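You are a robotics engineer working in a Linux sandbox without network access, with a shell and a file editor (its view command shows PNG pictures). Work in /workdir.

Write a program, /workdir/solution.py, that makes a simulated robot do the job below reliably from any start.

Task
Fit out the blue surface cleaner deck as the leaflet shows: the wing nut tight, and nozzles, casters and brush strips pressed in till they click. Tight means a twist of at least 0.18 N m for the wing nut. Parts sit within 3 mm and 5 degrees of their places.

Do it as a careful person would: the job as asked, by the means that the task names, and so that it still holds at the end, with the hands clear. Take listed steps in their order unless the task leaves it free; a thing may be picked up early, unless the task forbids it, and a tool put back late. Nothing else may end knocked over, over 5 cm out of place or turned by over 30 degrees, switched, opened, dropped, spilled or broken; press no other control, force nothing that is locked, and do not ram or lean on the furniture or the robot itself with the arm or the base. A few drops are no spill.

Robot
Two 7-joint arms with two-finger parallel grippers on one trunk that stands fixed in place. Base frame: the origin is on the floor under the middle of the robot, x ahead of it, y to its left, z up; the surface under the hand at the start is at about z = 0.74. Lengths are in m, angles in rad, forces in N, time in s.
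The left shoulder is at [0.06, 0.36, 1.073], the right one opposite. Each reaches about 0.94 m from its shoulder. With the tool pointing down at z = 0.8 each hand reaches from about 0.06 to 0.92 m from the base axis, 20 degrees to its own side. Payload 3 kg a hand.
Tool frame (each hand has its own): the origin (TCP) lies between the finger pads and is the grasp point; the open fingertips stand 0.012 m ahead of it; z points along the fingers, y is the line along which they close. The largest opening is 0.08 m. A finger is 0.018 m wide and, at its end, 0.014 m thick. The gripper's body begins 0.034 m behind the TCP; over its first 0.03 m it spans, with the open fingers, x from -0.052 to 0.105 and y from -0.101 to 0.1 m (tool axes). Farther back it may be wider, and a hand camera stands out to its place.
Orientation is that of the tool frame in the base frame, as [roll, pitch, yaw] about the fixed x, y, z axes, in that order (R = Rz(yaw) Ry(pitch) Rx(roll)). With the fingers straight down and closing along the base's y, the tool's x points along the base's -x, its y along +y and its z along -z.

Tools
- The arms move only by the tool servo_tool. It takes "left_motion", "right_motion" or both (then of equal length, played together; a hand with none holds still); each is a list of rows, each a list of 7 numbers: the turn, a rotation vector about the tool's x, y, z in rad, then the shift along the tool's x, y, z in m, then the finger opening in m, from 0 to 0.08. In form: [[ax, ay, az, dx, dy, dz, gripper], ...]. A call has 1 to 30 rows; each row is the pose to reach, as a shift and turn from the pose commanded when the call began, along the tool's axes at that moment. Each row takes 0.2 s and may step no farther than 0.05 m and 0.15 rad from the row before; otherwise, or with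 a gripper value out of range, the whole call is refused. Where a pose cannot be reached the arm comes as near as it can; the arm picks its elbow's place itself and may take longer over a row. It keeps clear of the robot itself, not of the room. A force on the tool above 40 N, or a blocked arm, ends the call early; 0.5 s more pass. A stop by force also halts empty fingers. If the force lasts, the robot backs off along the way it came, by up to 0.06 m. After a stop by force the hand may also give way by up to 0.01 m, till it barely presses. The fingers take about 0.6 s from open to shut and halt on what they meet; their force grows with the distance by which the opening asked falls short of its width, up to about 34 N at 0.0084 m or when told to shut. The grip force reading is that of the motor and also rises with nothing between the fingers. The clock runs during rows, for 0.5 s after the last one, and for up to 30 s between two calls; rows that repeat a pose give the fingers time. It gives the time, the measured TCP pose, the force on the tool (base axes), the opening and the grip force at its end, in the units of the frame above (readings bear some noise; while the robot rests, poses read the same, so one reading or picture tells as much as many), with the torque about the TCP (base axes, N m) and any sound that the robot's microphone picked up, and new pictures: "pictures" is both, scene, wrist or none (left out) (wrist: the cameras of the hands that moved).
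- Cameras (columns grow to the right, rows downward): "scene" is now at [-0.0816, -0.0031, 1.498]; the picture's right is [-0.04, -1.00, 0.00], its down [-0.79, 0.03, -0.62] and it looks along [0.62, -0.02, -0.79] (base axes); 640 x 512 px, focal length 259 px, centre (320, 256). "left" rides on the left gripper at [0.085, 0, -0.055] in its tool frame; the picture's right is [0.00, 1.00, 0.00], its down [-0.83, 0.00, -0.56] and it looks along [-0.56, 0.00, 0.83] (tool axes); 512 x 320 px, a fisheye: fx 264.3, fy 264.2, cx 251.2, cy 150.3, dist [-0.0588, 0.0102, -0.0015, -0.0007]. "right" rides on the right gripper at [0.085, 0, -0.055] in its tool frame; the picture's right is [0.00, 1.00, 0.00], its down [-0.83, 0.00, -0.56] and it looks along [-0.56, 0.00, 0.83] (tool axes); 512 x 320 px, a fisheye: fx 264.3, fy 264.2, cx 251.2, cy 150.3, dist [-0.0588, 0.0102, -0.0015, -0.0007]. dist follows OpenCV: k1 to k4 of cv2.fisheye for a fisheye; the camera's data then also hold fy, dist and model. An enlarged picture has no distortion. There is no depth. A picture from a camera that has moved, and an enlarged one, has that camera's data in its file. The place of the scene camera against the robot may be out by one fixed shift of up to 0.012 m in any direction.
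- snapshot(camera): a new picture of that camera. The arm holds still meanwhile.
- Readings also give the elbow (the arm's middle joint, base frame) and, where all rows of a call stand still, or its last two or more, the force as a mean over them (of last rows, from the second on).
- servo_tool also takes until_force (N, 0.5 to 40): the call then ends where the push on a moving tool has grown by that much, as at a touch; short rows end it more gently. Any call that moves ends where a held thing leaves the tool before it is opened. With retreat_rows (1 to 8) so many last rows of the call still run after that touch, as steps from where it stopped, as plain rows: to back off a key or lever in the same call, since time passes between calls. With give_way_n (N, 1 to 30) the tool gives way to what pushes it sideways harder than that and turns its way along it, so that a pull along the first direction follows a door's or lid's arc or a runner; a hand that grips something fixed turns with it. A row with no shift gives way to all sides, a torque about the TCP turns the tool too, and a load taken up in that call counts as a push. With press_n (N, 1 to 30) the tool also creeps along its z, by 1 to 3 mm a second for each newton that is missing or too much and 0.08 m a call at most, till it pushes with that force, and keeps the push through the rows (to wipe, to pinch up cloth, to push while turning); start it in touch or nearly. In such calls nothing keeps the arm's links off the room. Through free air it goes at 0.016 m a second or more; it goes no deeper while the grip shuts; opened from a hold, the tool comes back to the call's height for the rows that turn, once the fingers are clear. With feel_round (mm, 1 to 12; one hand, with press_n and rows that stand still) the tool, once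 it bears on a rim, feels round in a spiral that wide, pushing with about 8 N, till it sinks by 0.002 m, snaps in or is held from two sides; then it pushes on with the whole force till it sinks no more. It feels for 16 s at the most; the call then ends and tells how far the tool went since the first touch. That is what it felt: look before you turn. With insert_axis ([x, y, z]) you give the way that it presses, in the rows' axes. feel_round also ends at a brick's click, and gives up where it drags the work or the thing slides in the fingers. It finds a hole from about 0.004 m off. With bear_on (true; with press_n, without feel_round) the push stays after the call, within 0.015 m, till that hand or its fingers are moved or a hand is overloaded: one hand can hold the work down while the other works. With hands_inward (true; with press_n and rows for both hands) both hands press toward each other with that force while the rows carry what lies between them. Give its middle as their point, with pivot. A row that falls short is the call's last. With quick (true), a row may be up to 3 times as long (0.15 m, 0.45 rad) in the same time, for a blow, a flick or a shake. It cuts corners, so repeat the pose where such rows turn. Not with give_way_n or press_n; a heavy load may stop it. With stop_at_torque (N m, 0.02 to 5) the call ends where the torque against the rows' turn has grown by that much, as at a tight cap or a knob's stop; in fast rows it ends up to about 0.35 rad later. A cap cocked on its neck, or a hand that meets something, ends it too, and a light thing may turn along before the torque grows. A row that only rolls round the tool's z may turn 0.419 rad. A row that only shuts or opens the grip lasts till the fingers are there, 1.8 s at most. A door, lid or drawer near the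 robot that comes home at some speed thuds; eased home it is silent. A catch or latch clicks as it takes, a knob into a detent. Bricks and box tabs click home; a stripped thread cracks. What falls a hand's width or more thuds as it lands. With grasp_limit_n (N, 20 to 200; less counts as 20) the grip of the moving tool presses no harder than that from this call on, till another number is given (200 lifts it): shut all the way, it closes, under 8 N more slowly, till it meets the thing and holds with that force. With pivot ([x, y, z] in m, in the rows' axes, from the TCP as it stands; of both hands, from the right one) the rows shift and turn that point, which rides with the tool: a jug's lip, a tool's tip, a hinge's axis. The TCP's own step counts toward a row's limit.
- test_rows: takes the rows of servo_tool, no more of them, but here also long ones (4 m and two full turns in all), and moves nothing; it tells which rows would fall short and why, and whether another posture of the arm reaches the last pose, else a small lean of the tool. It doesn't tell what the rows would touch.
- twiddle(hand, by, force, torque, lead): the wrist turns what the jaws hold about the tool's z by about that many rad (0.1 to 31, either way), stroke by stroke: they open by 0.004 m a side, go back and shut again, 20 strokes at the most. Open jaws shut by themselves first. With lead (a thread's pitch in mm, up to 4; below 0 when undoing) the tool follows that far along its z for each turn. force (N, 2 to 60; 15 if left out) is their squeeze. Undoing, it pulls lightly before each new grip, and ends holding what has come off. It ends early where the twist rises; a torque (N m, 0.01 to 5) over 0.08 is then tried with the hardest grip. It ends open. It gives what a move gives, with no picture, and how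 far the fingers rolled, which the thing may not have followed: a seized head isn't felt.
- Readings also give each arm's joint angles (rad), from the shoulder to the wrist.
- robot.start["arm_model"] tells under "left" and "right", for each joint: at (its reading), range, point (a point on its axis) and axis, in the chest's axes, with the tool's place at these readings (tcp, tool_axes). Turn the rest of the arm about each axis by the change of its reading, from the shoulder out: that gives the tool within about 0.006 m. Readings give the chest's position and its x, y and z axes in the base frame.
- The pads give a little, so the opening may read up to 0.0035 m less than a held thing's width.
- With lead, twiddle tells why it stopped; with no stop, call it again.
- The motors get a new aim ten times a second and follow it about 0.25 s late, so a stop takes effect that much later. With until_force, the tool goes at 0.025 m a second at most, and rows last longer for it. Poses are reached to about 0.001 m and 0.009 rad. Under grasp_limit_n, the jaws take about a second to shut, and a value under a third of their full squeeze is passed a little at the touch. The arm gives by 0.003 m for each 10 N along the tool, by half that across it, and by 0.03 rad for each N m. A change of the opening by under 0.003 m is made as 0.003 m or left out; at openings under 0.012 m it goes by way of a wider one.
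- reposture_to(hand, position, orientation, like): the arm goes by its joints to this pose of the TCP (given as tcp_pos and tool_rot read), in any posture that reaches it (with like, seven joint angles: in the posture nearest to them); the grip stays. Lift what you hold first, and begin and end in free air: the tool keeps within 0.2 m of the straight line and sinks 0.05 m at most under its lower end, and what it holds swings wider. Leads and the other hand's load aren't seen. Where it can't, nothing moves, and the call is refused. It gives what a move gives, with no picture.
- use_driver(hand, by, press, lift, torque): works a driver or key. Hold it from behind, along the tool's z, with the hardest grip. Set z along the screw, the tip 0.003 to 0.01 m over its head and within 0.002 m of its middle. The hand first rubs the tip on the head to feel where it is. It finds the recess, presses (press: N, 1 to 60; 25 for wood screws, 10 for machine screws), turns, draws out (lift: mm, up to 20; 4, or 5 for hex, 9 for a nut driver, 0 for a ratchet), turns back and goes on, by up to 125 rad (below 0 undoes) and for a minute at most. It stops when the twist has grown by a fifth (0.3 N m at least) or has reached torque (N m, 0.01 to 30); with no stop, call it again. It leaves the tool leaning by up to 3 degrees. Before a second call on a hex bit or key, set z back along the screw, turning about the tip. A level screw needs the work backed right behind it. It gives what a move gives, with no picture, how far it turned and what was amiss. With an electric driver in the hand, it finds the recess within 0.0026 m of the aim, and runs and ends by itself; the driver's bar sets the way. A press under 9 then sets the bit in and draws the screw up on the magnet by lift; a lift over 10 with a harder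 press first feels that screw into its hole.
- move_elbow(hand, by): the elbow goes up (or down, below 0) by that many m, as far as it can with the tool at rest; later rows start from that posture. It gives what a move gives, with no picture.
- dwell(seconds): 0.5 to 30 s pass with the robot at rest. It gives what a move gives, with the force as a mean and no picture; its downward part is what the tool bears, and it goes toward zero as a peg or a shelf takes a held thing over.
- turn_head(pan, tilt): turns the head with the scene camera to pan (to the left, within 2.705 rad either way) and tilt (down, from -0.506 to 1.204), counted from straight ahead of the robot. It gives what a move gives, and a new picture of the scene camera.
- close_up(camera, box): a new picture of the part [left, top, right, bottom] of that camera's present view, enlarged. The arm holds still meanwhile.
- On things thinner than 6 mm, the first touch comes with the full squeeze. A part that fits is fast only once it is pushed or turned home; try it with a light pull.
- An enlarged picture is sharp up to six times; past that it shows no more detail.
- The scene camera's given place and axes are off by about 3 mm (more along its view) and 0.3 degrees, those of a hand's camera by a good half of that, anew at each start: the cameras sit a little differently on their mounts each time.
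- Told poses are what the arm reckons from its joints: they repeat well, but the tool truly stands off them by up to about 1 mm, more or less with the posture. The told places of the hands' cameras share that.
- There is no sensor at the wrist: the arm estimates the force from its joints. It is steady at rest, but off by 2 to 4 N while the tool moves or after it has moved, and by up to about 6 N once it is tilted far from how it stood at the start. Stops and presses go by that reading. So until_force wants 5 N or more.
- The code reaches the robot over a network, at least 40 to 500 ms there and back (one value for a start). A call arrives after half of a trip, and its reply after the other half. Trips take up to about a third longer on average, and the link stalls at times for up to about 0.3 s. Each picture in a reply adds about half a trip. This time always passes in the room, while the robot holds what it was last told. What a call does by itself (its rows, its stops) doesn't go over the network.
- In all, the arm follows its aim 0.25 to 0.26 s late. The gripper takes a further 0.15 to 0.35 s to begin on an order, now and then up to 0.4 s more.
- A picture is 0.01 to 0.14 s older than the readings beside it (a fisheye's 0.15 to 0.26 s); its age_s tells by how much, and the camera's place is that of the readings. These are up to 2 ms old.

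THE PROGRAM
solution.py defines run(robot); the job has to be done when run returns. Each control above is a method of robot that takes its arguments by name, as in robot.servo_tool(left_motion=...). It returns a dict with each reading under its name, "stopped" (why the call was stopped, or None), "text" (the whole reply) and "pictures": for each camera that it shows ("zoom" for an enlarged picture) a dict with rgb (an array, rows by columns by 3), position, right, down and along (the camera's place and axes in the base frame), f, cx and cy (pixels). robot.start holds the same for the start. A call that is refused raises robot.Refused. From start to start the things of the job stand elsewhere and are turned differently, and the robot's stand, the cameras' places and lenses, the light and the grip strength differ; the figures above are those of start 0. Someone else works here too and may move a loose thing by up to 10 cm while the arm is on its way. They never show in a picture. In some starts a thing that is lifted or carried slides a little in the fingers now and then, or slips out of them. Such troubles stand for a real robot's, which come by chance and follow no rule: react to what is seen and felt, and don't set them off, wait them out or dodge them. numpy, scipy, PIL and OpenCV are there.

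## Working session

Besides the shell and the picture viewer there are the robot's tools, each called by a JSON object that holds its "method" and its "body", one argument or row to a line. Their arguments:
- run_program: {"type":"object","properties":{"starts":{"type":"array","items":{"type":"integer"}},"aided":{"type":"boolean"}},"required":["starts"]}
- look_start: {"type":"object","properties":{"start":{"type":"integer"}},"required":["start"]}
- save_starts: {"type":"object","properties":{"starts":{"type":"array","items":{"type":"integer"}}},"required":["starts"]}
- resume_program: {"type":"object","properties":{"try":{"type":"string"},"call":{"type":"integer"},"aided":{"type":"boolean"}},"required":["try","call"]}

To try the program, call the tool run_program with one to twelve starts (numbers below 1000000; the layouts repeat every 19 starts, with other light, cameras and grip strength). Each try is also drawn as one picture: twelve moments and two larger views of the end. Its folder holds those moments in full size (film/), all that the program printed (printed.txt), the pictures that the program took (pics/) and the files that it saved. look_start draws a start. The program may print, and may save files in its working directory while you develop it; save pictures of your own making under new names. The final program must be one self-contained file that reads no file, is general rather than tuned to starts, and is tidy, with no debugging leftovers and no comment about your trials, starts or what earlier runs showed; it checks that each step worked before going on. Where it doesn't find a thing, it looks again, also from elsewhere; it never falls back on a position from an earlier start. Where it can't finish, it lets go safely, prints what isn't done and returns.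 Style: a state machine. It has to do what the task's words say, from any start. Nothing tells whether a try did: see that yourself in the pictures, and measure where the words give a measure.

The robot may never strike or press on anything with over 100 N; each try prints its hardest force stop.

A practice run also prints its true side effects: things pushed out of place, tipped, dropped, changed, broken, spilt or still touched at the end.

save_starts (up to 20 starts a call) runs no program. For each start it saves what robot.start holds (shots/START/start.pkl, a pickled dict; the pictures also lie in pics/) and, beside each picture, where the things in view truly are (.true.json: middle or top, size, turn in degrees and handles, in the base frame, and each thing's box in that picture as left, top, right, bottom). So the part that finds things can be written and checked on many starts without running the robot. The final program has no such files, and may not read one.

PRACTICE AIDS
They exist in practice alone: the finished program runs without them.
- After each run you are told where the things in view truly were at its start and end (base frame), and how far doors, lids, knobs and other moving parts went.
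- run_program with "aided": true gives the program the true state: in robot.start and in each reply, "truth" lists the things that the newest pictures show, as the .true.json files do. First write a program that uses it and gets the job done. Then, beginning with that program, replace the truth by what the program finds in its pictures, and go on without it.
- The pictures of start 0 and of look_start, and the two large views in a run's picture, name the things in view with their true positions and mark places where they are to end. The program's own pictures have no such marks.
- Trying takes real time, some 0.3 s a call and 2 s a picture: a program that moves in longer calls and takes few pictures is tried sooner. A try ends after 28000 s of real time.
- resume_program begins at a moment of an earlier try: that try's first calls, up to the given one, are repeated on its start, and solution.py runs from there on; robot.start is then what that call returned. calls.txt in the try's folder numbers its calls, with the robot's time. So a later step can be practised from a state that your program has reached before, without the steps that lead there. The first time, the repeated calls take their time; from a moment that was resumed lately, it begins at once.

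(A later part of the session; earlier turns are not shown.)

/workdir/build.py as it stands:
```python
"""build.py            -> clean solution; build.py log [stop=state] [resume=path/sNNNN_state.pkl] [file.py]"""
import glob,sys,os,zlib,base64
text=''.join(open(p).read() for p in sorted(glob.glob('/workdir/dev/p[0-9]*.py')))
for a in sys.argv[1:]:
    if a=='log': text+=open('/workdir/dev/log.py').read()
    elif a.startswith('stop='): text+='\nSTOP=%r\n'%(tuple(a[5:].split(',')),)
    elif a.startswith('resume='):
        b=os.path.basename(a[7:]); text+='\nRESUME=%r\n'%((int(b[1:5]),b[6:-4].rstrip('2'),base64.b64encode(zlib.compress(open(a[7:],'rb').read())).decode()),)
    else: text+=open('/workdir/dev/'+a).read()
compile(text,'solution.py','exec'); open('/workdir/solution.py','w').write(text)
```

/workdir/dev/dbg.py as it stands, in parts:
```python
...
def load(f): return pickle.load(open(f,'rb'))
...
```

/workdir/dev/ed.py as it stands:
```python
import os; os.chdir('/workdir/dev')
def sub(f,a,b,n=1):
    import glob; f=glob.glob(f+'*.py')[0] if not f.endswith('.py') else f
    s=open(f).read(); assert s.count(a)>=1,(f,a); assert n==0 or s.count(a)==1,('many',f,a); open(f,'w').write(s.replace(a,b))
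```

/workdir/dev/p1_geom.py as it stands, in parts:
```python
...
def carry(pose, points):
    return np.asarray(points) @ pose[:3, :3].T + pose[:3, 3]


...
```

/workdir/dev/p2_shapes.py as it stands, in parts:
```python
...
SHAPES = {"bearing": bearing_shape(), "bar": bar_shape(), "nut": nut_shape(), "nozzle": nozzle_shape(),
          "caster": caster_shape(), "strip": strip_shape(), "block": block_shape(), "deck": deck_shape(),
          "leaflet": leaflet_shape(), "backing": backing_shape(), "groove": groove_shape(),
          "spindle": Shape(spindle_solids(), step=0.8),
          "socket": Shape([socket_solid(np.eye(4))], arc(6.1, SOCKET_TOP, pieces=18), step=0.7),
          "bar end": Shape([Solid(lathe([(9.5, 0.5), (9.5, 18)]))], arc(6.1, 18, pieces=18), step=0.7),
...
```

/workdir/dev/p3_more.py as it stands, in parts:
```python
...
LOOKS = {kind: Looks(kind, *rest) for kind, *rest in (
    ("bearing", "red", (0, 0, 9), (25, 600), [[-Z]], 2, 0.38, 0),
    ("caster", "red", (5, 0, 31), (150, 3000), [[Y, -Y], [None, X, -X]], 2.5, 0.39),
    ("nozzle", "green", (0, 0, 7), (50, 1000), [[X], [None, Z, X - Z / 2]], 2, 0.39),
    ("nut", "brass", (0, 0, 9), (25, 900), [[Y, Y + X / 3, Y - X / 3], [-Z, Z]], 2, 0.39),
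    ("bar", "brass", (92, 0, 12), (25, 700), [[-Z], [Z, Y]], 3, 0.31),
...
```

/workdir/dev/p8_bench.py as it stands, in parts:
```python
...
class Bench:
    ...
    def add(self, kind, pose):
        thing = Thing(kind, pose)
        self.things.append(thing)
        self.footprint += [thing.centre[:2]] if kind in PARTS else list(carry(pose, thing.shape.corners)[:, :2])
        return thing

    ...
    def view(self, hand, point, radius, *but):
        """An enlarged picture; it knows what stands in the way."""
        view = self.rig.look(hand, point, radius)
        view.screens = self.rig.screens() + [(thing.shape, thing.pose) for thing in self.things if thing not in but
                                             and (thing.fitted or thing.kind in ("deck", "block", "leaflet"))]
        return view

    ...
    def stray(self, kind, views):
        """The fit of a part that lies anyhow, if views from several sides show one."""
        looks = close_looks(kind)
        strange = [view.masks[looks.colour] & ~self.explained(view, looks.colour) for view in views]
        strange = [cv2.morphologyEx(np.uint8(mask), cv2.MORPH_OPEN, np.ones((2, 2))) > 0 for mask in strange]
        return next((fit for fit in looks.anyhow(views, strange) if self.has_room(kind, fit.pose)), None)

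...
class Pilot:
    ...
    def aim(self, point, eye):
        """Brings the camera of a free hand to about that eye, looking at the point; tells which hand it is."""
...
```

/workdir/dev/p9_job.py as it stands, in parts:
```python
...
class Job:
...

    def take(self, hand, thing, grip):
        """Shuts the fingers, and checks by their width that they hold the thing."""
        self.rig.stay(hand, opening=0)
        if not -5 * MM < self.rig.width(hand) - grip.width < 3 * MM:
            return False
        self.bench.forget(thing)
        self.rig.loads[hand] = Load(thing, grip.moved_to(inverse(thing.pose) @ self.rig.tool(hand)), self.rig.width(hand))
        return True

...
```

```bash
cd /workdir/dev; cat p1_geom.py p2_shapes.py
```

```text
"""Fits out the surface cleaner deck as its leaflet shows.

Order: bearing, spray bar, wing nut, two nozzles, four casters, four brush strips.
Things are found by colour and placed by fitting their shapes to the edges in
enlarged hand camera pictures.  A planner picks grips that clear the bench, and
stands lying parts upright by passing them from one hand to the other.  The job
itself is the state machine in the class Job at the end of the file.

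Lengths are in m, except in the drawings of the shapes, which are in mm.
"""
import functools
import itertools

import cv2
import numpy as np
from scipy.spatial import ConvexHull, cKDTree
from scipy.spatial.transform import Rotation

MM = 0.001
DEG = np.pi / 180
X, Y, Z = np.eye(3)
TABLE = 0.74
HANDS = ("right", "left")
OTHER = {"left": "right", "right": "left"}


# ---------------------------------------------------------------- poses

def frame(rot=None, pos=(0, 0, 0)):
    pose = np.eye(4)
    if rot is not None:
        pose[:3, :3] = rot
    pose[:3, 3] = pos
    return pose


def shift(x=0.0, y=0.0, z=0.0):
    return frame(None, (x, y, z))


def turn(axis, angle):
    return frame(cv2.Rodrigues(np.asarray(axis, float) * angle)[0])


def turn_about(point, rotvec):
    rot = cv2.Rodrigues(np.asarray(rotvec, float))[0]
    return frame(rot, point - rot @ point)


def inverse(pose):
    out = np.zeros_like(pose)
    rot = np.swapaxes(pose[..., :3, :3], -1, -2)
    out[..., :3, :3] = rot
    out[..., :3, 3] = -(rot @ pose[..., :3, 3:])[..., 0]
    out[..., 3, 3] = 1
    return out


def carry(pose, points):
    return np.asarray(points) @ pose[:3, :3].T + pose[:3, 3]


def rotvec_of(pose):
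    return Rotation.from_matrix(pose[..., :3, :3]).as_rotvec()


def yaw_of(pose):
    return np.arctan2(pose[1, 0], pose[0, 0])


def norm(v):
    return np.linalg.norm(v, axis=-1)


def unit(v):
    v = np.asarray(v, float)
    return v / np.maximum(norm(v), 1e-12)[..., None]


def heading(angle):
    return np.array([np.cos(angle), np.sin(angle), 0.0])


def angle_between(a, b):
    return np.arccos(np.clip(np.sum(unit(a) * unit(b), axis=-1), -1, 1))


def swing(a, b):
    """The shortest turn that takes direction a to direction b."""
    axis = np.cross(a, b)
    if norm(axis) < 1e-9:
        axis = np.cross(a, X if abs(a[0]) < 0.9 else Y)
    return turn(unit(axis), angle_between(a, b))


def gap_between(a, b):
    """Distance and angle between two poses."""
    return norm(a[:3, 3] - b[:3, 3]), norm(rotvec_of(inverse(a) @ b))


def alike(a, b):
    distance, angle = gap_between(a, b)
    return distance < 0.012 and angle < 10 * DEG


def blend(a, b, share):
    pose = a @ turn(rotvec_of(inverse(a) @ b), share)
    pose[:3, 3] = a[:3, 3] + share * (b[:3, 3] - a[:3, 3])
    return pose


def thin_out(points, spacing):
    """One of the points for each cube of that size."""
    return points[np.unique(np.floor(points / spacing).astype(int), axis=0, return_index=True)[1]]


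DOWN = frame(np.diag([-1.0, 1.0, -1.0]))


# ---------------------------------------------------------------- shapes

def lathe(profile, sides=36):
    """Corners of a turned solid about z; the profile lists (radius, z)."""
    angles = (np.arange(sides) + 0.5) * 2 * np.pi / sides
    return np.array([[r * np.cos(a), r * np.sin(a), z] for r, z in profile for a in angles])


def cuboid(xs, ys, zs):
    return np.array([[x, y, z] for x in xs for y in ys for z in zs], float)


def plate(outline, ys):
    """Corners of a flat solid; the outline lists (x, z)."""
    return np.array([[x, y, z] for x, z in outline for y in ys], float)


def line(start, end, normal, dark=(0, 0, 0)):
    """A straight edge on a face with that normal; dark points to its darker side, where that is known."""
    return [np.array([start, end, normal, dark], float)]


def arc(radius, z, normal=(0, 1), dark=(0, 0), span=(0, 2 * np.pi), pieces=36):
    """An edge round z; normal and dark are given as (outward, upward)."""
    angles = np.linspace(*span, pieces + 1)
    lines = []
    for a, b in zip(angles, angles[1:]):
        axes = np.array([heading((a + b) / 2), Z])
        lines += line(radius * heading(a) + z * Z, radius * heading(b) + z * Z, normal @ axes, dark @ axes)
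    return lines


def moved(pose, lines):
    return [np.vstack([carry(pose, rows[:2]), rows[2:] @ pose[:3, :3].T]) for rows in lines]


class Solid:
    """A convex piece of a thing.  Drawn pieces give edges to fit; painted ones bear the thing's colour."""

    def __init__(self, corners, painted=False, drawn=True, hides=True):
        self.hull = ConvexHull(np.asarray(corners, float) * MM)
        self.corners = self.hull.points[self.hull.vertices]
        self.planes = np.unique(np.round(self.hull.equations, 7), axis=0)
        self.painted, self.drawn, self.hides = painted, drawn, hides

    def holds(self, points, depth):
        return (points @ self.planes[:, :3].T + self.planes[:, 3]).max(axis=1) < -depth

    def edges(self):
        hull = self.hull
        for i, neighbours in enumerate(hull.neighbors):
            for k, j in enumerate(neighbours):
                a, b = hull.equations[i, :3], hull.equations[j, :3]
                if i < j and a @ b < 0.9999:
                    p, q = hull.points[np.delete(hull.simplices[i], k)]
                    yield p, q, a, b

    def skin(self, spacing):
        points = []
        for a, b, c in self.hull.points[self.hull.simplices]:
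            n = int(max(norm(b - a), norm(c - a), norm(c - b)) / spacing) + 1
            i, j = np.nonzero(np.add.outer(np.arange(n + 1), np.arange(n + 1)) <= n)
            points.append(a + np.outer(i / n, b - a) + np.outer(j / n, c - a))
        return np.concatenate(points)

    def blocks(self, points, eye):
        """Which points this solid hides from the eye."""
        height = points @ self.planes[:, :3].T + self.planes[:, 3] + 0.15 * MM
        climb = (eye @ self.planes[:, :3].T + self.planes[:, 3]) - height
        with np.errstate(divide="ignore", invalid="ignore"):
            crossing = -height / climb
        enter = np.where(climb < 0, crossing, 0).max(axis=1)
        leave = np.where(climb > 0, crossing, 1).min(axis=1)
        return np.maximum(enter, 0) < np.minimum(leave, 1)


class Screen:
    """Solids that hide what lies behind them."""

    def __init__(self, solids):
        self.solids, self.hiders = solids, [solid for solid in solids if solid.hides]
        self.middles = np.array([solid.corners.mean(axis=0) for solid in self.hiders]).reshape(-1, 3)
        self.radii = np.array([norm(solid.corners - middle).max() for solid, middle in zip(self.hiders, self.middles)])

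    def hidden(self, points, eye):
        blocked, ahead = np.zeros(len(points), bool), self.middles - eye
        crossed = np.sum(ahead ** 2, axis=1) - (unit(points - eye) @ ahead.T) ** 2 < self.radii ** 2
        for solid, near in zip(self.hiders, crossed.T):
            if near.any():
                blocked[near] |= solid.blocks(points[near], eye)
        return blocked


class Shape(Screen):
    """A rigid thing: convex solids, further lines that show on it, a cloud of surface points and spots of paint."""

    def __init__(self, solids, lines=(), step=1.0, spacing=2.5, bulk=None, paint=()):
        super().__init__(solids)
        edges = [(p, q, a, b, np.zeros(3), a @ b < 0.93) for s in solids if s.drawn for p, q, a, b in s.edges()]
        edges += [(p * MM, q * MM, n, n, dark, True) for p, q, n, dark in lines]
        rows = []
        for p, q, a, b, dark, crease in edges:
            count = max(1, round(norm(q - p) / (step * MM)))
            for share in (np.arange(count) + 0.5) / count:
                rows.append([*(p + share * (q - p)), *unit(q - p), *a, *b, *dark, crease, norm(q - p) / count])
        rows = np.array(rows).reshape(-1, 17)
        for solid in self.hiders:
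            rows = rows[~solid.holds(rows[:, :3], 0.2 * MM)]
        self.points, self.along, self.face_a, self.face_b, self.dark = np.split(rows[:, :15], 5, axis=1)
        self.crease, self.weight = rows[:, 15] > 0, rows[:, 16] / (step * MM)
        bulk = bulk or solids
        self.corners = np.concatenate([s.corners for s in bulk])
        self.cloud = thin_out(np.concatenate([s.skin(spacing * MM * 0.7) for s in bulk]), spacing * MM)
        self.centre = (self.corners.min(axis=0) + self.corners.max(axis=0)) / 2
        self.radius = norm(self.corners - self.centre).max()
        paint = [np.reshape(paint, (-1, 3)) * MM] + [s.skin(self.radius / 16) for s in solids if s.painted]
        self.paint = thin_out(np.concatenate(paint), self.radius / 12)
        self.paint = self.paint[::len(self.paint) // 250 + 1]

    def visible(self, eye):
        """Numbers of the edge samples that show from an eye in the shape's own frame."""
        sight = eye - self.points
        a, b = np.sum(sight * self.face_a, axis=1) > 0, np.sum(sight * self.face_b, axis=1) > 0
        shown = np.nonzero((a != b) | (a & self.crease))[0]
        return shown[~self.hidden(self.points[shown], eye)]


# ---------------------------------------------------------------- the parts, as they sit when fitted (z up)

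ALONG_X, ALONG_Y = turn(Y, np.pi / 2), turn(X, np.pi / 2)
STRIP_RADIUS, STRIP_HALF = 128, 43.9 * DEG


def bearing_shape():
    lines = [edge for r in (8.8, 10.3, 13.7) for edge in arc(r, 9) + arc(r, 0, (0, -1))]
    return Shape([Solid(lathe([(15.4, 0), (16, 0.6), (16, 8.4), (15.4, 9)]))], lines, paint=lathe([(12, 0), (12, 9)]))


def bar_shape():
    solids = [Solid(cuboid((-15, 15), (-13, 13), (0, 16))),
              Solid(carry(shift(z=8) @ ALONG_X, lathe([(6, -85), (6, 85)], 24)))]
    lines = []
    for side in (-1, 1):
        solids.append(Solid(lathe([(9.5, 0.5), (9.5, 18)]) + [92 * side, 0, 0], painted=True))
        lines += moved(shift(92 * side), arc(6.1, 18, pieces=24))
        for z, normal in ((16, Z), (0, -Z)):
            lines += line((-6.5, 4.7 * side, z), (6.5, 4.7 * side, z), normal)
            lines += line((6.5 * side, -4.7, z), (6.5 * side, 4.7, z), normal)
    return Shape(solids, lines, step=1.5)


def nut_shape():
    wing = np.array([(6, 1.5), (12.2, 2.5), (20, 13), (19.1, 20), (13.3, 20), (6, 9.6)])
    solids = [Solid(plate(wing * [side, 1], (-2.2, 2.2)), painted=True) for side in (-1, 1)]
    hub = Solid(lathe([(7, 0), (7.5, 0.5), (7.5, 10.5), (7, 11)]), painted=True)
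    return Shape([hub] + solids, arc(4.2, 11, pieces=18) + arc(4.2, 0, (0, -1), pieces=18), step=0.7, spacing=2)


def nozzle_shape():
    return Shape([Solid(lathe([(10.6, 0), (10.6, 12), (8.4, 14)]), painted=True),
                  Solid(lathe([(3.5, -13), (4.5, -12), (4.5, 0.5)], 24)),
                  Solid(lathe([(4.2, 13), (4.2, 14.5)], 24))], step=0.7, spacing=2)


def caster_shape():
    hub = shift(5, 0, 29) @ ALONG_Y
    cheek = [(-10.4, 5), (10.4, 5), (11, 32), (5, 36), (-1, 32)]
    return Shape([Solid(carry(hub, lathe([(15.4, -8), (18, -6), (18, 6), (15.4, 8)], 48)), painted=True),
                  Solid(lathe([(12.4, 0), (13, 0.6), (13, 6.1), (12.4, 6.7)])),
                  Solid(lathe([(4, -18), (5, -17), (5, 0.5)], 24)),
                  Solid(plate(cheek, (9.5, 11.7))), Solid(plate(cheek, (-11.7, -9.5)))])


def strip_solids(hides):
    """A strip's origin is the centre of its curve, at the level of its foot; its middle lies on +x."""
    angles = np.linspace(-STRIP_HALF, STRIP_HALF, 13)
    return [Solid([(STRIP_RADIUS + r) * heading(a) + z * Z for r in radii for a in ends for z in zs], True, False, hides)
            for radii, zs in (((-3.7, 4), (0, 15.6)), ((-2.5, 2.5), (15.6, 36))) for ends in zip(angles, angles[1:])]


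def strip_shape():
    """The edges that show from afar, against the bench."""
    inner, outer, lines = STRIP_RADIUS - 4, STRIP_RADIUS + 4, []
    for radius, side in ((inner, -1), (outer, 1)):
        lines += arc(radius, 0.3, (side, 0), (0, 1), (-STRIP_HALF, STRIP_HALF), 60)
    for side in (-1, 1):
        way, normal = heading(side * STRIP_HALF), heading(side * (STRIP_HALF + np.pi / 2))
        lines += line(inner * way + 0.3 * Z, outer * way + 0.3 * Z, normal, Z)
        for radius in (inner, outer):
            lines += line(radius * way + Z, radius * way + 17 * Z, Z)
    return Shape(strip_solids(False), lines, step=2, spacing=3)


def backing_shape():
    """The edges of a strip's backing, as they show from close by."""
    lines = []
    for side, end in itertools.product((-1, 1), (-1, 1)):
        way, normal = heading(end * STRIP_HALF), heading(end * (STRIP_HALF + np.pi / 2))
        radius, z = STRIP_RADIUS + 4 * side, 7.8 + 7.8 * end
        lines += arc(radius, z, (side, 0), span=(-STRIP_HALF, STRIP_HALF), pieces=60)
        lines += line(radius * way, radius * way + 15.6 * Z, unit(normal + side * way)) * 3
        lines += line(radius * way + 15.6 * Z, STRIP_RADIUS * way + 15.6 * Z, Z) * 3
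        lines += line(radius * way, STRIP_RADIUS * way, normal) * 3
    return Shape(strip_solids(True), lines, step=1.5, spacing=3)


# ---------------------------------------------------------------- the deck and what stands round it

RIM, SOCKET_TOP, SOCKET_RADIUS, DECK_FLOOR = 80, 66, 165, 46
LUGS = [turn(Z, a * DEG) for a in (45, 135, 225, 315)]


def rim_lines():
    return [edge for r in (119.6, 122.3, 133.6, 136.2) for edge in arc(r, RIM, pieces=180)]


def groove_shape():
    """The rim with its groove, which ribs divide into one quarter for each strip."""
    ribs = [edge for lug in LUGS for side in (-1, 1)
            for edge in moved(lug, line((123.6, 1.5 * side, RIM - 2), (132.2, 1.5 * side, RIM - 2), Z, side * Y))]
    return Shape([Solid(lathe([(136, 42), (136, DECK_FLOOR)]), drawn=False)], rim_lines() + ribs * 6, step=2)


def socket_solid(pose):
    return Solid(carry(pose, lathe([(12, 43), (12, SOCKET_TOP)])))


def spindle_solids():
    return [Solid(lathe([(19, DECK_FLOOR), (19, 51), (18, 52)])),
            Solid(lathe([(7.5, 51), (7.5, 59.7), (6.2, 61)])),
            Solid(np.vstack([cuboid((-6, 6), (-4.2, 4.2), (60, 75.8)), cuboid((-4.8, 4.8), (-3, 3), (77,))])),
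            Solid(lathe([(3, 76), (3, 87.6), (2, 89)], 24))]


def deck_shape():
    """The origin is on the bench under the spindle; x is the long side of the spindle's key."""
    lugs = [lug @ shift(SOCKET_RADIUS) for lug in LUGS]
    lines = rim_lines() + [edge for lug in lugs for edge in moved(lug, arc(6.1, SOCKET_TOP, pieces=18))]
    solids = [socket_solid(lug) for lug in lugs]
    solids.append(Solid(lathe([(136, 42), (136, DECK_FLOOR)], 72), painted=True, drawn=False))
    for a in np.arange(36) * 10 * DEG:
        wall = [r * heading(a + d) + z * Z for r in (119, 136.8) for d in (0, 10 * DEG) for z in (42, RIM)]
        solids.append(Solid(wall, drawn=False))
    for lug in LUGS:
        solids += [Solid(carry(lug, cuboid(*box)), drawn=False)
                   for box in (((123, 177), (-18, 18), (0, 42)), ((0, 180), (-21, 21), (0, 4)), ((135, 155), (-3, 3), (42, 63)))]
    shade = Solid(lathe([(142, 0), (142, 0.5)]), drawn=False, hides=False)
    return Shape(solids + [shade], lines, step=4, spacing=4, bulk=solids + spindle_solids())


BLOCK_HOLES = [(x, y) for x in (-30, 30) for y in (-68, 0, 68)]


def block_shape():
    holes = [edge for x, y in BLOCK_HOLES for edge in moved(shift(x, y), arc(5.3, 22, dark=(-1, 0), pieces=12))]
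    return Shape([Solid(cuboid((-60, 60), (-100, 100), (0, 22)), painted=True)], holes, step=4, spacing=4)


def leaflet_shape():
    """The origin is the middle of the panel's foot; it leans back along x."""
    panel = Solid(plate([(0, 2), (3, 0), (152, 263), (149, 265)], (-210, 210)), painted=True)
    prop = Solid(plate([(0, 0), (190, 0), (95, 160)], (-210, 210)), drawn=False, hides=False)
    return Shape([panel], step=8, spacing=8, bulk=[panel, prop])


SHAPES = {"bearing": bearing_shape(), "bar": bar_shape(), "nut": nut_shape(), "nozzle": nozzle_shape(),
          "caster": caster_shape(), "strip": strip_shape(), "block": block_shape(), "deck": deck_shape(),
          "leaflet": leaflet_shape(), "backing": backing_shape(), "groove": groove_shape(),
          "spindle": Shape(spindle_solids(), step=0.8),
          "socket": Shape([socket_solid(np.eye(4))], arc(6.1, SOCKET_TOP, pieces=18), step=0.7),
          "bar end": Shape([Solid(lathe([(9.5, 0.5), (9.5, 18)]))], arc(6.1, 18, pieces=18), step=0.7),
          "clutter": Shape([Solid(lathe([(25, 0), (25, 70)]))], step=8, spacing=4)}
```

```bash
cd /workdir/dev; cat p4_arm.py p5_rig.py; cat log.py x_drop.py; cat ../lg.sh ../ll.sh
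```

```text
# ---------------------------------------------------------------- an arm's joints

def spins(axis, angles):
    skew = np.cross(np.eye(3), axis)
    angles = np.asarray(angles)[..., None, None]
    return np.eye(3) + np.sin(angles) * skew + (1 - np.cos(angles)) * (skew @ skew)


def spun(rots, vectors):
    return (rots @ vectors[..., None])[..., 0]


def angle_about(axis, a, b):
    """The turn about the axis that brings a nearest to b."""
    return np.arctan2(np.cross(a, b) @ axis, np.sum(a * b, axis=-1) - (a @ axis) * (b @ axis))


def two_turns(outer, inner, a, b):
    """Both pairs of angles, along a new first axis, that take a to b about two axes at right angles."""
    along_outer, along_inner = b @ outer, a @ inner
    rest = np.sum(b * b, axis=-1) - along_outer ** 2 - along_inner ** 2
    rest = np.sqrt(np.where(rest > 0, rest, np.nan))
    between = (along_outer[..., None] * outer + along_inner[..., None] * inner
               + np.stack([rest, -rest])[..., None] * np.cross(outer, inner))
    return angle_about(outer, between, b), angle_about(inner, a, between)


class Arm:
    """Kinematics of one arm, in the base frame."""

    def __init__(self, start, hand):
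        model = start["arm_model"][hand]
        chest = frame(np.transpose(start["chest axes"]), start["chest position"])
        self.zero, self.range = np.array(model["at"]), np.array(model["range"])
        self.points, self.axes = carry(chest, model["point"]), unit(np.array(model["axis"]) @ chest[:3, :3].T)
        self.tool = chest @ frame(Rotation.from_matrix(np.transpose(model["tool_axes"])).as_matrix(), model["tcp"])
        self.shoulder, self.elbow, self.wrist = self.points[[1, 3, 5]]
        self.points[6] += self.axes[6] * ((self.wrist - self.points[6]) @ self.axes[6])
        self.side = np.sign(self.shoulder[1])

    def motion(self, joint, change):
        pose = np.zeros(np.shape(change) + (4, 4))
        pose[..., :3, :3] = spins(self.axes[joint], change)
        pose[..., :3, 3] = self.points[joint] - pose[..., :3, :3] @ self.points[joint]
        pose[..., 3, 3] = 1
        return pose

    def chain(self, joints):
        """For postures of any leading shape: a point on each joint's axis, the axes, and the tool's pose."""
        pose, points, axes = np.eye(4), [], []
        for k in range(7):
            pose = pose @ self.motion(k, joints[..., k] - self.zero[k])
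            points.append(pose[..., :3, :3] @ self.points[k] + pose[..., :3, 3])
            axes.append(pose[..., :3, :3] @ self.axes[k])
        return np.stack(points, axis=-2), np.stack(axes, axis=-2), pose @ self.tool

    def room(self, joints):
        """The least distance of any joint from its stop; a stretched elbow and a wrist bent back count as stops."""
        room = np.minimum(joints - self.range[:, 0], self.range[:, 1] - joints).min(axis=-1)
        return np.min([room, joints[..., 3] - 0.55, joints[..., 5] + 0.15], axis=0)

    def postures(self, pose, margin=0.12, count=96):
        """All postures that reach the pose, one family for each of count angles of the last joint."""
        last = np.linspace(*self.range[6], count) - self.zero[6]
        rest = pose @ inverse(self.tool) @ self.motion(6, -last)
        span = norm(rest[:, :3, :3] @ self.wrist + rest[:, :3, 3] - self.shoulder)
        upper, fore = self.shoulder - self.elbow, self.wrist - self.elbow
        cosine = (upper @ upper + fore @ fore - span ** 2) / (2 * norm(upper) * norm(fore))
        near = np.abs(cosine) < 1
        last, rest = last[near], rest[near]
        bend = angle_about(self.axes[3], fore, upper) % (2 * np.pi) - np.arccos(cosine[near])
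        from_elbow = spun(spins(self.axes[3], -bend), upper) - fore
        from_hand = spun(inverse(rest), np.append(self.shoulder, 1))[:, :3] - self.wrist
        roll, tilt = two_turns(self.axes[4], self.axes[5], from_hand, from_elbow)
        lower = spins(self.axes[3], bend) @ spins(self.axes[4], roll) @ spins(self.axes[5], tilt)
        ball = rest[:, :3, :3] @ np.swapaxes(lower, -1, -2)
        aim = ball @ self.axes[2]
        pan, lift = two_turns(self.axes[0], self.axes[1], np.broadcast_to(self.axes[2], aim.shape), aim)
        left = np.swapaxes(spins(self.axes[0], pan) @ spins(self.axes[1], lift), -1, -2) @ ball
        twist = angle_about(self.axes[2], self.axes[1], left @ self.axes[1])
        joints = np.stack(np.broadcast_arrays(pan, lift, twist, bend, roll, tilt, last), axis=-1).reshape(-1, 7)
        joints = joints[np.isfinite(joints).all(axis=1)] + self.zero
        middle = self.range.mean(axis=1)
        joints = (joints - middle + np.pi) % (2 * np.pi) - np.pi + middle
        return joints[self.room(joints) > margin]

    def roll_room(self, joints):
        """How far the last joint can turn the tool on, clockwise as the hand sees it."""
        return self.range[6, 1] - joints[6] if self.axes[6] @ self.tool[:3, 2] > 0 else joints[6] - self.range[6, 0]

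    def strain(self, joints):
        """How awkward postures are: near the stops, the elbow low or toward the other arm, the wrist near the trunk."""
        points = self.chain(joints)[0]
        elbow, wrist = points[..., 3, :] - self.shoulder, points[..., 6, :2]
        crowding = (60 * np.maximum(0.3 - norm(wrist - self.shoulder[:2] * [1, -1]), 0)
                    + 40 * np.maximum(0.2 - norm(wrist - self.shoulder[:2]), 0)
                    + 10 * np.maximum(-0.25 - self.side * wrist[..., 1], 0))
        room = np.minimum(joints - self.range[:, 0], self.range[:, 1] - joints)
        return (np.sum(np.maximum(0.6 - room, 0) ** 2, axis=-1) * 4 + np.maximum(0.9 - joints[..., 3], 0) ** 2 * 8
                + np.maximum(0.4 - joints[..., 5], 0) ** 2 * 4
                + 0.1 * (joints[..., 2] ** 2 + joints[..., 4] ** 2) + 6 * np.maximum(0.1 - elbow[..., 2], 0)
                + 4 * np.maximum(-0.15 - self.side * elbow[..., 1], 0) + crowding)

    def track(self, joints, pose, margin=0.12):
        """The postures that small joint changes lead to from these, and whether they reach the pose."""
        for _ in range(6):
            points, axes, tool = self.chain(joints)
            miss = np.concatenate([pose[:3, 3] - tool[:, :3, 3], 0.3 * rotvec_of(pose @ inverse(tool))], axis=1)
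            if np.all(norm(miss) < 0.5 * MM):
                break
            rates = np.concatenate([np.cross(axes, tool[:, None, :3, 3] - points), 0.3 * axes], axis=2)
            damped = np.swapaxes(rates, 1, 2) @ rates + 1e-4 * np.eye(6)
            joints = joints + np.clip((rates @ np.linalg.solve(damped, miss[..., None]))[..., 0], -0.4, 0.4)
        return joints, (norm(miss) < 2 * MM) & (self.room(joints) > margin)


# ---------------------------------------------------------------- the robot's controls, in terms of poses

OPEN = 0.08


class Setback(Exception):
    """Something went otherwise than planned."""


def fisheye_pixel(picture, local):
    """Where a hand camera shows a point that is given in its own axes."""
    off = np.arctan2(norm(local[:2]), local[2])
    bent = off * (1 + sum(k * off ** (2 * n + 2) for n, k in enumerate(picture["dist"])))
    return np.array([picture["cx"], picture["cy"]]) + picture["f"] * bent * unit(local[:2])


def pad_shape():
    """The edges of the open finger pads that face the hand camera."""
    pad = (line((8.9, 9.5, -5.7), (8.9, 9.5, 9), X, -Y) + line((8.9, 2, -6.2), (8.9, 8.5, -6.2), X, -Z)
           + line((-8.9, 2, -6.2), (-8.9, 6.5, -6.2), -Z, X))
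    lines = [edge * [1, side, 1] for edge in moved(shift(y=OPEN / MM / 2), pad) for side in (1, -1)]
    return Shape([Solid(cuboid((-9, 9), (-1, 1), (-6, 12)), drawn=False, hides=False)], lines, step=0.5)


class Load:
    """A thing in a hand: the grip, and the width that the fingers read when they took it."""

    def __init__(self, thing, grip, width):
        self.thing, self.grip, self.width = thing, grip, width


class Rig:
    def __init__(self, robot):
        self.robot, self.reading = robot, dict(robot.start)
        self.lenses = robot.start["pictures"]
        self.arms = {hand: Arm(robot.start, hand) for hand in HANDS}
        self.opening = {hand: OPEN for hand in HANDS}
        self.mount = {hand: inverse(self.tool(hand)) @ camera_pose(self.lenses[hand]) for hand in HANDS}
        self.loads, self.clicks = {}, 0

    def call(self, control, **arguments):
        reply = getattr(self.robot, control)(**arguments)
        self.reading.update(reply)
        self.clicks += any(word in line for line in reply["text"].splitlines() if "heard" in line
                           for word in ("snap", "click"))
        for hand, load in self.loads.items():
            if self.width(hand) < min(load.width / 2, 4 * MM):
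                raise Setback(f"the {load.thing.kind} has slipped out of the {hand} hand")
        return reply

    def tool(self, hand):
        return frame(Rotation.from_euler("xyz", self.reading[hand + "_tool_rot"]).as_matrix(),
                     self.reading[hand + "_tcp_pos"])

    def joints(self, hand):
        return np.array(self.reading[hand + "_joint angles"])

    def width(self, hand):
        return self.reading[hand + "_grip_width"]

    def load_pose(self, hand):
        return self.tool(hand) @ inverse(self.loads[hand].grip.pose)

    def screens(self):
        """The hands and their loads, as they hide things from a camera."""
        return ([(hand_shape(self.width(hand)), self.tool(hand)) for hand in HANDS]
                + [(load.thing.close_looks.shape, self.load_pose(hand)) for hand, load in self.loads.items()])

    def play(self, hand, poses, openings=None, **options):
        """One row for each of these poses."""
        steps = inverse(self.tool(hand)) @ np.array(poses)
        openings = np.clip(np.broadcast_to(self.opening[hand] if openings is None else openings, len(steps)), 0, OPEN)
        self.opening[hand] = openings[-1]
        rows = np.column_stack([rotvec_of(steps), steps[:, :3, 3], openings])
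        return self.call("servo_tool", **{hand + "_motion": rows.tolist()}, **options)

    def glide(self, hand, *goals, step=0.04, rest=1, opening=None, **options):
        """Moves the tool along straight lines through these poses.  Only a touch that is asked for may stop it."""
        path = [self.tool(hand)]
        for goal in goals:
            start = path[-1]
            distance, angle = gap_between(start, goal)
            count = int(max(distance / step, angle / min(0.13, 8 * step))) + 1
            path += [blend(start, goal, (k + 1) / count) for k in range(count)]
        path = path[1:] + path[-1:] * rest
        for first in range(0, len(path), 30):
            if self.play(hand, path[first:first + 30], opening, **options)["stopped"]:
                break
        if not options and 2.5 * MM < gap_between(self.tool(hand), goals[-1])[0] < 0.02:
            self.play(hand, [blend(self.tool(hand), goals[-1], share) for share in (0.5, 1, 1)])
        distance, angle = gap_between(self.tool(hand), goals[-1])
        if not options and (distance > 8 * MM or angle > 5 * DEG):
            raise Setback(f"the {hand} hand did not get where it was sent")
        return distance

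    def stay(self, hand, rows=1, opening=None, **options):
        """Rows that stand still: to work the fingers, or to press."""
        return self.play(hand, [self.tool(hand)] * rows, opening, **options)

    def swing_to(self, hand, pose, joints, most=1.5):
        """Goes to the pose by the joints, in pieces in which none of them turns by more than most."""
        start = self.joints(hand)
        count = int(np.abs(joints - start).max() / most) + 1
        for k in range(1, count + 1):
            like = start + (joints - start) * k / count
            goal = pose if k == count else self.arms[hand].chain(like)[2]
            try:
                reply = self.call("reposture_to", hand=hand, position=goal[:3, 3].tolist(), like=like.tolist(),
                                  orientation=Rotation.from_matrix(goal[:3, :3]).as_euler("xyz").tolist())
            except self.robot.Refused:
                if most > 0.5:
                    return self.swing_to(hand, pose, joints, most / 2)
                self.glide(hand, goal)
            else:
                if reply["stopped"]:
                    raise Setback(f"the {hand} arm was stopped on its way")

    def enlarge(self, camera, middle, half):
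        """An enlarged part of a camera's picture."""
        size = np.array(self.lenses[camera]["rgb"].shape[1::-1])
        half = np.minimum(half, size / 2)
        middle = np.clip(middle, half, size - half)
        box = np.round([*(middle - half), *(middle + half)]).astype(int).tolist()
        return self.call("close_up", camera=camera, box=box)["pictures"]["zoom"]

    def camera(self, hand):
        return self.tool(hand) @ self.mount[hand]

    def look(self, hand, point, radius):
        """A view of all within that radius of the point."""
        camera, lens = self.camera(hand), self.lenses[hand]
        local = carry(inverse(camera), point)
        half = np.clip(lens["f"] * np.arctan(radius / norm(local)), 30, 165)
        return View(self.enlarge(hand, fisheye_pixel(lens, local), np.array([half, 0.625 * half])), camera)

    def calibrate(self, hand):
        """Finds how the hand camera truly sits, from where it shows the open finger pads."""
        views = []
        for side in (-1, 1):
            local = carry(inverse(self.mount[hand]), [0, side * (OPEN / 2 + 4 * MM), 0])
            picture = dict(self.enlarge(hand, fisheye_pixel(self.lenses[hand], local), np.array([45, 45])))
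            rgb = np.asarray(picture["rgb"], float)
            picture["rgb"] = 3 * np.minimum(rgb, 2.2 * np.percentile(rgb.mean(axis=2), 6) + 15)
            views.append(View(picture, self.mount[hand]))
        fit = Fit(pad_shape(), np.eye(4), views, [3 * MM] * 6, (7, 4, 2, 1, 0.5))
        self.mount[hand] = inverse(fit.pose) @ self.mount[hand]


# ================================================================ development layer
import pickle,time,base64,zlib,sys,traceback
np.set_printoptions(precision=3,suppress=True,linewidth=200)
LOG=open('log.txt','w',buffering=1); N=dict(calls=0,pics=0,t0=time.time())
def log(*a): print('%4d %5.0f'%(N['calls'],time.time()-N['t0']),*a,file=LOG)
_print=print
def print(*a,**k):
    _print(*a,**k)
    if 'file' not in k: log('##',*a)
def draw(view,items):
    im=view.rgb[:,:,::-1].copy()
    for k,(shape,pose) in enumerate(items):
        sh=shape.visible(carry(inverse(pose),view.eye)); P=carry(pose,shape.points[sh]); P=P[view.shows(P,shape)]
        for u,v in view.project(P): cv2.circle(im,(int(round(u*16)),int(round(v*16))),10,[(0,255,255),(255,0,255),(255,255,0)][k%3],-1,cv2.LINE_AA,4)
    return im
NAMES={id(s):k for k,s in SHAPES.items()}
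FITS=[]; VIEWS=[]
def flush():
    for n,v in VIEWS:
        best={}
        for f,shape in FITS:
            if any(m.view is v for m in f.matches):
                q=getattr(f,'merit',f.score)
                if id(shape) not in best or q>best[id(shape)][0]: best[id(shape)]=(q,f,shape)
        B=sorted(best.values(),key=lambda b:-b[0])[:2]
        im=draw(v,[(b[2],b[1].pose) for b in B]); txt=' '.join('%s %.2f/%.2f/%.2f'%(NAMES.get(id(b[2])),b[0],b[1].score,b[1].seen) for b in B)
        cv2.putText(im,'%d %s'%(n,txt),(3,16),0,.55,(255,255,255),3); cv2.putText(im,'%d %s'%(n,txt),(3,16),0,.55,(0,0,0),1)
        cv2.imwrite('v%04d.jpg'%n,im); log('     view',n,txt,*[carry(b[1].pose,b[2].centre).round(4) for b in B[:1]])
        pickle.dump(dict(f=v.f,cx=v.middle[0]+.5,cy=v.middle[1]+.5,pose=v.pose,png=cv2.imencode('.png',v.rgb)[1],screens=[(NAMES.get(id(s)) or s.opening,p) for s,p in v.screens],fits=[(NAMES.get(id(b[2])),b[1].pose) for b in B]),open('v%04d.pkl'%n,'wb'))
    FITS.clear(); VIEWS.clear()
def wrap(cls,name):
    def deco(g):
        f=getattr(cls,name); w=lambda *a,**k:g(f,*a,**k); w.__name__=name; setattr(cls,name,w)
    return deco
_hs=hand_shape
def hand_shape(o): s=_hs(o); s.opening=o; return s
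@wrap(Fit,'__init__')
def _(f,s,shape,*a,**k): f(s,shape,*a,**k); FITS.append((s,shape))
@wrap(Bench,'view')
def _(f,s,*a): v=f(s,*a); VIEWS.append((N['calls'],v)); return v
@wrap(Bench,'head_view')
def _(f,s,*a): v=f(s,*a); VIEWS.append((N['calls'],v)); return v
@wrap(Bench,'add')
def _(f,s,k,p): t=f(s,k,p); log('   + ',k,t.centre,'yaw %.0f'%(yaw_of(p)/DEG),'z',p[2,:3].round(1)); return t
@wrap(Bench,'forget')
def _(f,s,t): log('   - ',t.kind,t.centre); f(s,t)
@wrap(Rig,'call')
def _(f,s,c,**k):
    if c!='close_up': flush()
    t=s.reading['clock']; N['calls']+=1
    try: return f(s,c,**k)
    except s.robot.Refused as e: log('     REFUSED',c,e); raise
    finally:
        r=s.reading
        if c not in('close_up','turn_head'):
            o={a:b for a,b in k.items() if 'motion' not in a and a not in('position','orientation','like','hand','insert_axis')}
            h=k.get('hand') or ('left' if 'left_motion' in k else 'right')
            extra=[l[:150] for l in r.get('text','').split('\n') if l and not l.startswith(('left_','right_','left joints','right joints','chest','head','clock','stops so')) and not (r['stopped'] and l.startswith('stopped in'))]
            log('      ',c[:5],h[0],o or '','dt %.1f'%(r['clock']-t),np.array(r[h+'_tcp_pos']).round(4).tolist(),'F',r[h+'_ft_force'],'Tz',r[h+'_ft_torque'][2],'w',r[h+'_grip_width'],'j7',r[h+'_joint angles'][6],(r['stopped'] or '')[:95],*extra)
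@wrap(Job,'height_over')
def _(f,s,h,seat):
    d=inverse(seat)@s.rig.load_pose(h); z=f(s,h,seat); log('     over %.1f'%(z/MM),(d[:2,3]/MM).round(1),(rotvec_of(d)/DEG).round(1)); return z
@wrap(Job,'measure_load')
def _(f,s,h,*a):
    A=s.rig.load_pose(h); T=inverse(s.rig.tool(h)); r=f(s,h,*a); B=s.rig.load_pose(h); c=s.rig.loads[h].thing.shape.centre
    log('     in hand',((carry(T@B,c)-carry(T@A,c))/MM).round(1),(rotvec_of(T@B@inverse(T@A))/DEG).round(1)); return r
@wrap(Job,'sight_seat')
def _(f,s,h,seat): r=f(s,h,seat); log('     seat moved',((r-seat)[:3,3]/MM).round(1)); return r
@wrap(Pilot,'aim')
def _(f,s,p,e): r=f(s,p,e); log('   aim',(p-s.bench.deck.pose[:3,3]).round(2),r); return r
class P(pickle.Pickler):
    def persistent_id(s,o):
        if isinstance(o,Shape): return NAMES[id(o)]
        if type(o).__name__=='Robot': return 'robot'
    def reducer_override(s,o):
        if type(o).__name__ in CLS and not isinstance(o,type): return (list,(),None,iter(['@obj',type(o).__name__,o.__dict__]))
        return NotImplemented
CLS=('Job','Rig','Bench','Pilot','Thing','Load','Grip','Visit','Handover','Step','Arm','Shove')
def revive(o,seen):
    if id(o) in seen: return seen[id(o)]
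    if isinstance(o,list) and o and isinstance(o[0],str) and o[0]=='@obj':
        r=seen[id(o)]=object.__new__(globals()[o[1]]); r.__dict__.update({k:revive(v,seen) for k,v in o[2].items()}); return r
    if isinstance(o,list): r=seen[id(o)]=[]; r.extend(revive(v,seen) for v in o); return r
    if isinstance(o,dict): r=seen[id(o)]={}; r.update({k:revive(v,seen) for k,v in o.items()}); return r
    return o
def thaw(data,robot):
    import io
    U=type('U',(pickle.Unpickler,),dict(persistent_load=lambda s,p:robot if p=='robot' else SHAPES[p]))
    return revive(U(io.BytesIO(data)).load(),{})
STATES='prepare find_deck survey next_step search choose make_room pick route hand_over lay_down seat tighten recover final_check give_up finish shove'.split()
def state_wrap(name):
    def g(f,s):
        flush(); v=s.visit; info=''
        if name in('pick','seat','shove'): info=(s.thing.kind,v.hand,'tilt %.0f'%(tilt_of(v.tool)/DEG),'cost %.1f'%v.cost,'at',v.tool[:3,3].round(3).tolist(),'spot',(v.grip.spot/MM).round().tolist(),'w %.0f'%(v.grip.width/MM),'aside' if s.aside else '')
        if name=='hand_over': info=('cost %.1f'%s.handover.cost,'spot',(s.handover.taker.grip.spot/MM).round().tolist(),'w %.0f'%(s.handover.taker.grip.width/MM))
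        log('==',name,*info)
        s.rig.reading={k:x for k,x in s.rig.reading.items() if k not in('pictures','truth')}
        s.rig.lenses={c:dict(p,rgb=np.zeros(p['rgb'].shape[:2]+(0,))) for c,p in s.rig.lenses.items()}
        import os; fn='s%04d_%s.pkl'%(N['calls'],name)
        while os.path.exists(fn): fn=fn[:-4]+'2.pkl'
        P(open(fn,'wb')).dump(s)
        if name in STOP: return None
        try: return f(s)
        finally: flush()
    if hasattr(Job,name): wrap(Job,name)(g)
for name in STATES: state_wrap(name)
STOP=(); RESUME=None
def run(robot):
    try: run2(robot)
    except Exception as e:
        log(traceback.format_exc()); tb=[f for f in traceback.extract_tb(e.__traceback__) if f.name not in('_','g','<lambda>')]
        _print('CRASH',repr(e)[:150],[(f.name,f.lineno) for f in tb[-3:]],tb[-1].line[:120])
def run2(robot):
    if RESUME:
        N['calls'],name,data=RESUME; job=thaw(zlib.decompress(base64.b64decode(data)),robot); job.run(getattr(job,name))
    else: job=Job(robot); job.run()
    log('end clock',job.rig.reading['clock'])
# drops each next part over the deck and hunts for it
def exp(s):
    rig=s.rig; rng=np.random.default_rng(SEED); deck=s.bench.deck.pose[:3,3]
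    for kind in KINDS:
        s.step=next(x for x in s.steps if x.kind==kind); s.pilot.failed=[]
        things=[t for t in s.bench.loose(kind) if norm((t.centre-deck)[:2])>.2 and not hasattr(t,'dropped')]
        opts=[(p,t) for t in things for p in s.planner(t).picks(t.pose)[:1]]
        if not opts: continue
        s.visit,s.thing=min(opts,key=lambda o:o[0].cost); s.aside=False
        try: s.pick()
        except Setback as e: print(e); continue
        h=s.hand; at=deck+rng.uniform(.04,.14)*heading(rng.uniform(0,7))+.24*Z
        for k in range(50):
            T=shift(*at)@turn(Z,rng.uniform(0,7))@turn(Y,rng.uniform(-.4,.4))@DOWN; J=rig.arms[h].postures(T)
            if len(J) and rig.arms[h].strain(J).min()<.5: break
        s.pilot.travel(h,T,J[rig.arms[h].strain(J).argmin()]); del rig.loads[h]; rig.stay(h,3,opening=OPEN)
        log('DROP',kind,at); n=len(s.bench.things); P(open('h%04d.pkl'%N['calls'],'wb')).dump(s)
        s.hunt(kind,at*[1,1,0]+(TABLE+.05)*Z); flush()
        for t in s.bench.things[n:]: t.dropped=1
def run2(robot):
    N['calls'],name,data=RESUME; job=thaw(zlib.decompress(base64.b64decode(data)),robot); exp(job)
#!/bin/bash
# lg.sh RUN [from-call] [to-call] : brief log
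awk -v a=${2:-0} -v b=${3:-99999} '$1>=a && $1<=b' /workdir/runs/$1*/log.txt | grep -E "== (pick|hand_over|seat|lay_down|make_room|search|shove|tighten|give_up)|##|Error" | cut -c1-150 | sed 's/  */ /g'
#!/bin/bash
awk -v a=${2:-0} -v b=${3:-99999} '$1>=a && $1<=b' /workdir/runs/$1*/log.txt | sed "s/[a-z]* joints allow.*]//" | cut -c1-5,12-190 | sed 's/  */ /g'
```

```bash
cd /workdir/dev; cat >> p3_more.py <<'EOF'


def close_looks(kind):
    return LOOKS["backing" if kind == "strip" else kind]
EOF
python - <<'EOF'
from ed import *
sub('p5','load.thing.close_looks','close_looks(load.thing.kind)',0)
sub('p9','load.thing.close_looks','close_looks(load.thing.kind)',0)
sub('p9','''    def take(self, hand, thing, grip):''','''    def hunt(self, kind, point):
        """Looks round that point from three sides for a part that may lie anyhow: first widely, then closely."""
        for radius in (0.2, SHAPES[kind].radius + 0.025):
            views = []
            for aside in (0.12 * Y, -0.12 * X, -0.12 * Y):
                hand = self.pilot.aim(point, point + aside + 0.27 * Z)
                views += [self.bench.view(hand, point, radius)] if hand else []
            fit = self.bench.stray(kind, views)
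            if not fit or fit.merit < 0.15:
                return
            point = carry(fit.pose, SHAPES[kind].centre)
        if fit.merit > 0.3:
            self.bench.add(kind, fit.pose)

    def take(self, hand, thing, grip):''')
EOF
cd /workdir; ls runs/032_start1/*.pkl | grep -E "s0(046|069|090|203|312|539)" ; cat > dev/x_s.py <<'EOF'
SEED=1; KINDS=['nozzle','nozzle','caster','caster','caster','nut','strip','strip','bearing']
EOF
python build.py log resume=runs/032_start1/s0046_choose.pkl x_s.py x_drop.py; ls runs | tail -8
```

```text
runs/032_start1/s0046_choose.pkl
runs/032_start1/s0046_next_step.pkl
runs/032_start1/s0046_pick.pkl
runs/032_start1/s0046_survey.pkl
runs/032_start1/s0069_choose.pkl
runs/032_start1/s0069_next_step.pkl
runs/032_start1/s0069_pick.pkl
runs/032_start1/s0090_choose.pkl
runs/032_start1/s0090_next_step.pkl
runs/032_start1/s0090_pick.pkl
runs/032_start1/s0203_choose.pkl
runs/032_start1/s0203_next_step.pkl
runs/032_start1/s0203_pick.pkl
runs/032_start1/s0312_choose.pkl
runs/032_start1/s0312_next_step.pkl
runs/032_start1/s0312_pick.pkl
runs/032_start1/s0539_choose.pkl
runs/032_start1/s0539_next_step.pkl
runs/032_start1/s0539_pick.pkl
032_start1
032_start11
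032_start9
033_start1
034_start1
035_start1
036_start1
037_start1
```

{"method": "resume_program", "body": {
  "try": "032_start1",
  "call": 46
}}

```text
start 1: the program ran to its end; ended at 80 s after 0 calls; force stops 0; side effects: none; picture: runs/038_start1/film.png
truly, at the start (base frame, m): ball bearing middle [0.356, -0.334, 0.744], turned -69.0 degrees; spray bar middle [0.552, -0.438, 0.749], turned -160.0 degrees; wing nut middle [0.324, -0.455, 0.747], turned 77.0 degrees; cleaner nozzle middle [0.415, -0.423, 0.75], turned -177.0 degrees; cleaner nozzle middle [0.291, -0.288, 0.75], turned -30.0 degrees; stem caster middle [0.671, -0.199, 0.753], turned -35.0 degrees; stem caster middle [0.732, -0.295, 0.753], turned 112.0 degrees; stem caster middle [0.382, -0.189, 0.753], turned 91.0 degrees; stem caster middle [0.27, -0.182, 0.753], turned 23.0 degrees; brush strip middle [0.398, 0.415, 0.758], turned 1.0 degrees; brush strip middle [0.469, 0.21, 0.758], turned 176.0 degrees; brush strip middle [0.46, 0.288, 0.758], turned 0.0 degrees; brush strip middle [0.46, 0.338, 0.758], turned 0.0 degrees; leaflet middle [0.749, 0.08, 0.873], turned -99.0 degrees; cleaner deck middle [0.465, -0.02, 0.79], turned -90.0 degrees; parts block middle [0.495, -0.275, 0.751], turned -90.0 degrees
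truly, at the end (base frame, m): ball bearing middle [0.356, -0.334, 0.744], turned -69.0 degrees; spray bar middle [0.552, -0.438, 0.749], turned -160.0 degrees; wing nut middle [0.324, -0.455, 0.747], turned 77.0 degrees; cleaner nozzle middle [0.415, -0.423, 0.75], turned -177.0 degrees; cleaner nozzle middle [0.291, -0.288, 0.75], turned -30.0 degrees; stem caster middle [0.671, -0.199, 0.753], turned -35.0 degrees; stem caster middle [0.732, -0.295, 0.753], turned 112.0 degrees; stem caster middle [0.382, -0.189, 0.753], turned 91.0 degrees; stem caster middle [0.27, -0.182, 0.753], turned 23.0 degrees; brush strip middle [0.398, 0.415, 0.758], turned 1.0 degrees; brush strip middle [0.469, 0.21, 0.758], turned 176.0 degrees; brush strip middle [0.46, 0.288, 0.758], turned 0.0 degrees; brush strip middle [0.46, 0.338, 0.758], turned 0.0 degrees; cleaner deck middle [0.465, -0.02, 0.79], turned -90.0 degrees; ceramic plunger middle [0.151, -0.94, 0.76], turned -180.0 degrees
CRASH AttributeError("'NoneType' object has no attribute 'pose'") [('run2', 2479), ('exp', 2465), ('planner', 1910)] seats = [self.host(step).pose @ step.seat @ spin for spin in symmetric_turns(step.period)]
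```

```bash
cd /workdir; sed -i 's/for p in s.planner(t).picks(t.pose)\[:1\]/for p in Planner(s.pilot,s.bench.room(t),kind,[],0,False).picks(t.pose)[:1]/' dev/x_drop.py; python build.py log resume=runs/032_start1/s0046_choose.pkl x_s.py x_drop.py
```

```text
(no output)
```

{"method": "resume_program", "body": {
  "try": "032_start1",
  "call": 46
}}

```text
start 1: the program ran to its end; ended at 688 s after 257 calls; force stops 0; side effects: sc brush2 on the floor; sc caster0 was dropped, not set down; sc caster3 was dropped, not set down; sc caster1 was dropped, not set down; picture: runs/039_start1/film.png
truly, at the start (base frame, m): ball bearing middle [0.356, -0.334, 0.744], turned -69.0 degrees; spray bar middle [0.552, -0.438, 0.749], turned -160.0 degrees; wing nut middle [0.324, -0.455, 0.747], turned 77.0 degrees; cleaner nozzle middle [0.415, -0.423, 0.75], turned -177.0 degrees; cleaner nozzle middle [0.291, -0.288, 0.75], turned -30.0 degrees; stem caster middle [0.671, -0.199, 0.753], turned -35.0 degrees; stem caster middle [0.732, -0.295, 0.753], turned 112.0 degrees; stem caster middle [0.382, -0.189, 0.753], turned 91.0 degrees; stem caster middle [0.27, -0.182, 0.753], turned 23.0 degrees; brush strip middle [0.398, 0.415, 0.758], turned 1.0 degrees; brush strip middle [0.469, 0.21, 0.758], turned 176.0 degrees; brush strip middle [0.46, 0.288, 0.758], turned 0.0 degrees; brush strip middle [0.46, 0.338, 0.758], turned 0.0 degrees; leaflet middle [0.749, 0.08, 0.873], turned -99.0 degrees; cleaner deck middle [0.465, -0.02, 0.79], turned -90.0 degrees; parts block middle [0.495, -0.275, 0.751], turned -90.0 degrees
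truly, at the end (base frame, m): ball bearing middle [0.46, -0.081, 0.79], turned -126.0 degrees; spray bar middle [0.552, -0.438, 0.749], turned -160.0 degrees; wing nut middle [0.448, 0.081, 0.794], turned -159.0 degrees; cleaner nozzle middle [0.541, 0.054, 0.797], turned 65.0 degrees; cleaner nozzle middle [0.378, 0.04, 0.796], turned 16.0 degrees; stem caster middle [0.439, 0.031, 0.799], turned -100.0 degrees; stem caster middle [0.496, 0.07, 0.804], turned 143.0 degrees; stem caster middle [0.382, -0.189, 0.753], turned 91.0 degrees; stem caster middle [0.495, 0.003, 0.799], turned -2.0 degrees; brush strip middle [0.398, 0.415, 0.758], turned 1.0 degrees; brush strip middle [0.469, 0.21, 0.758], turned 176.0 degrees; brush strip middle [-0.091, -0.444, 0.018], turned 22.0 degrees; brush strip middle [0.486, 0.024, 0.832], turned -171.0 degrees; cleaner deck middle [0.465, -0.02, 0.79], turned -90.0 degrees; parts block middle [0.495, -0.275, 0.751], turned -90.0 degrees; pressure knob middle [0.49, 0.68, 0.825], turned -90.0 degrees
```

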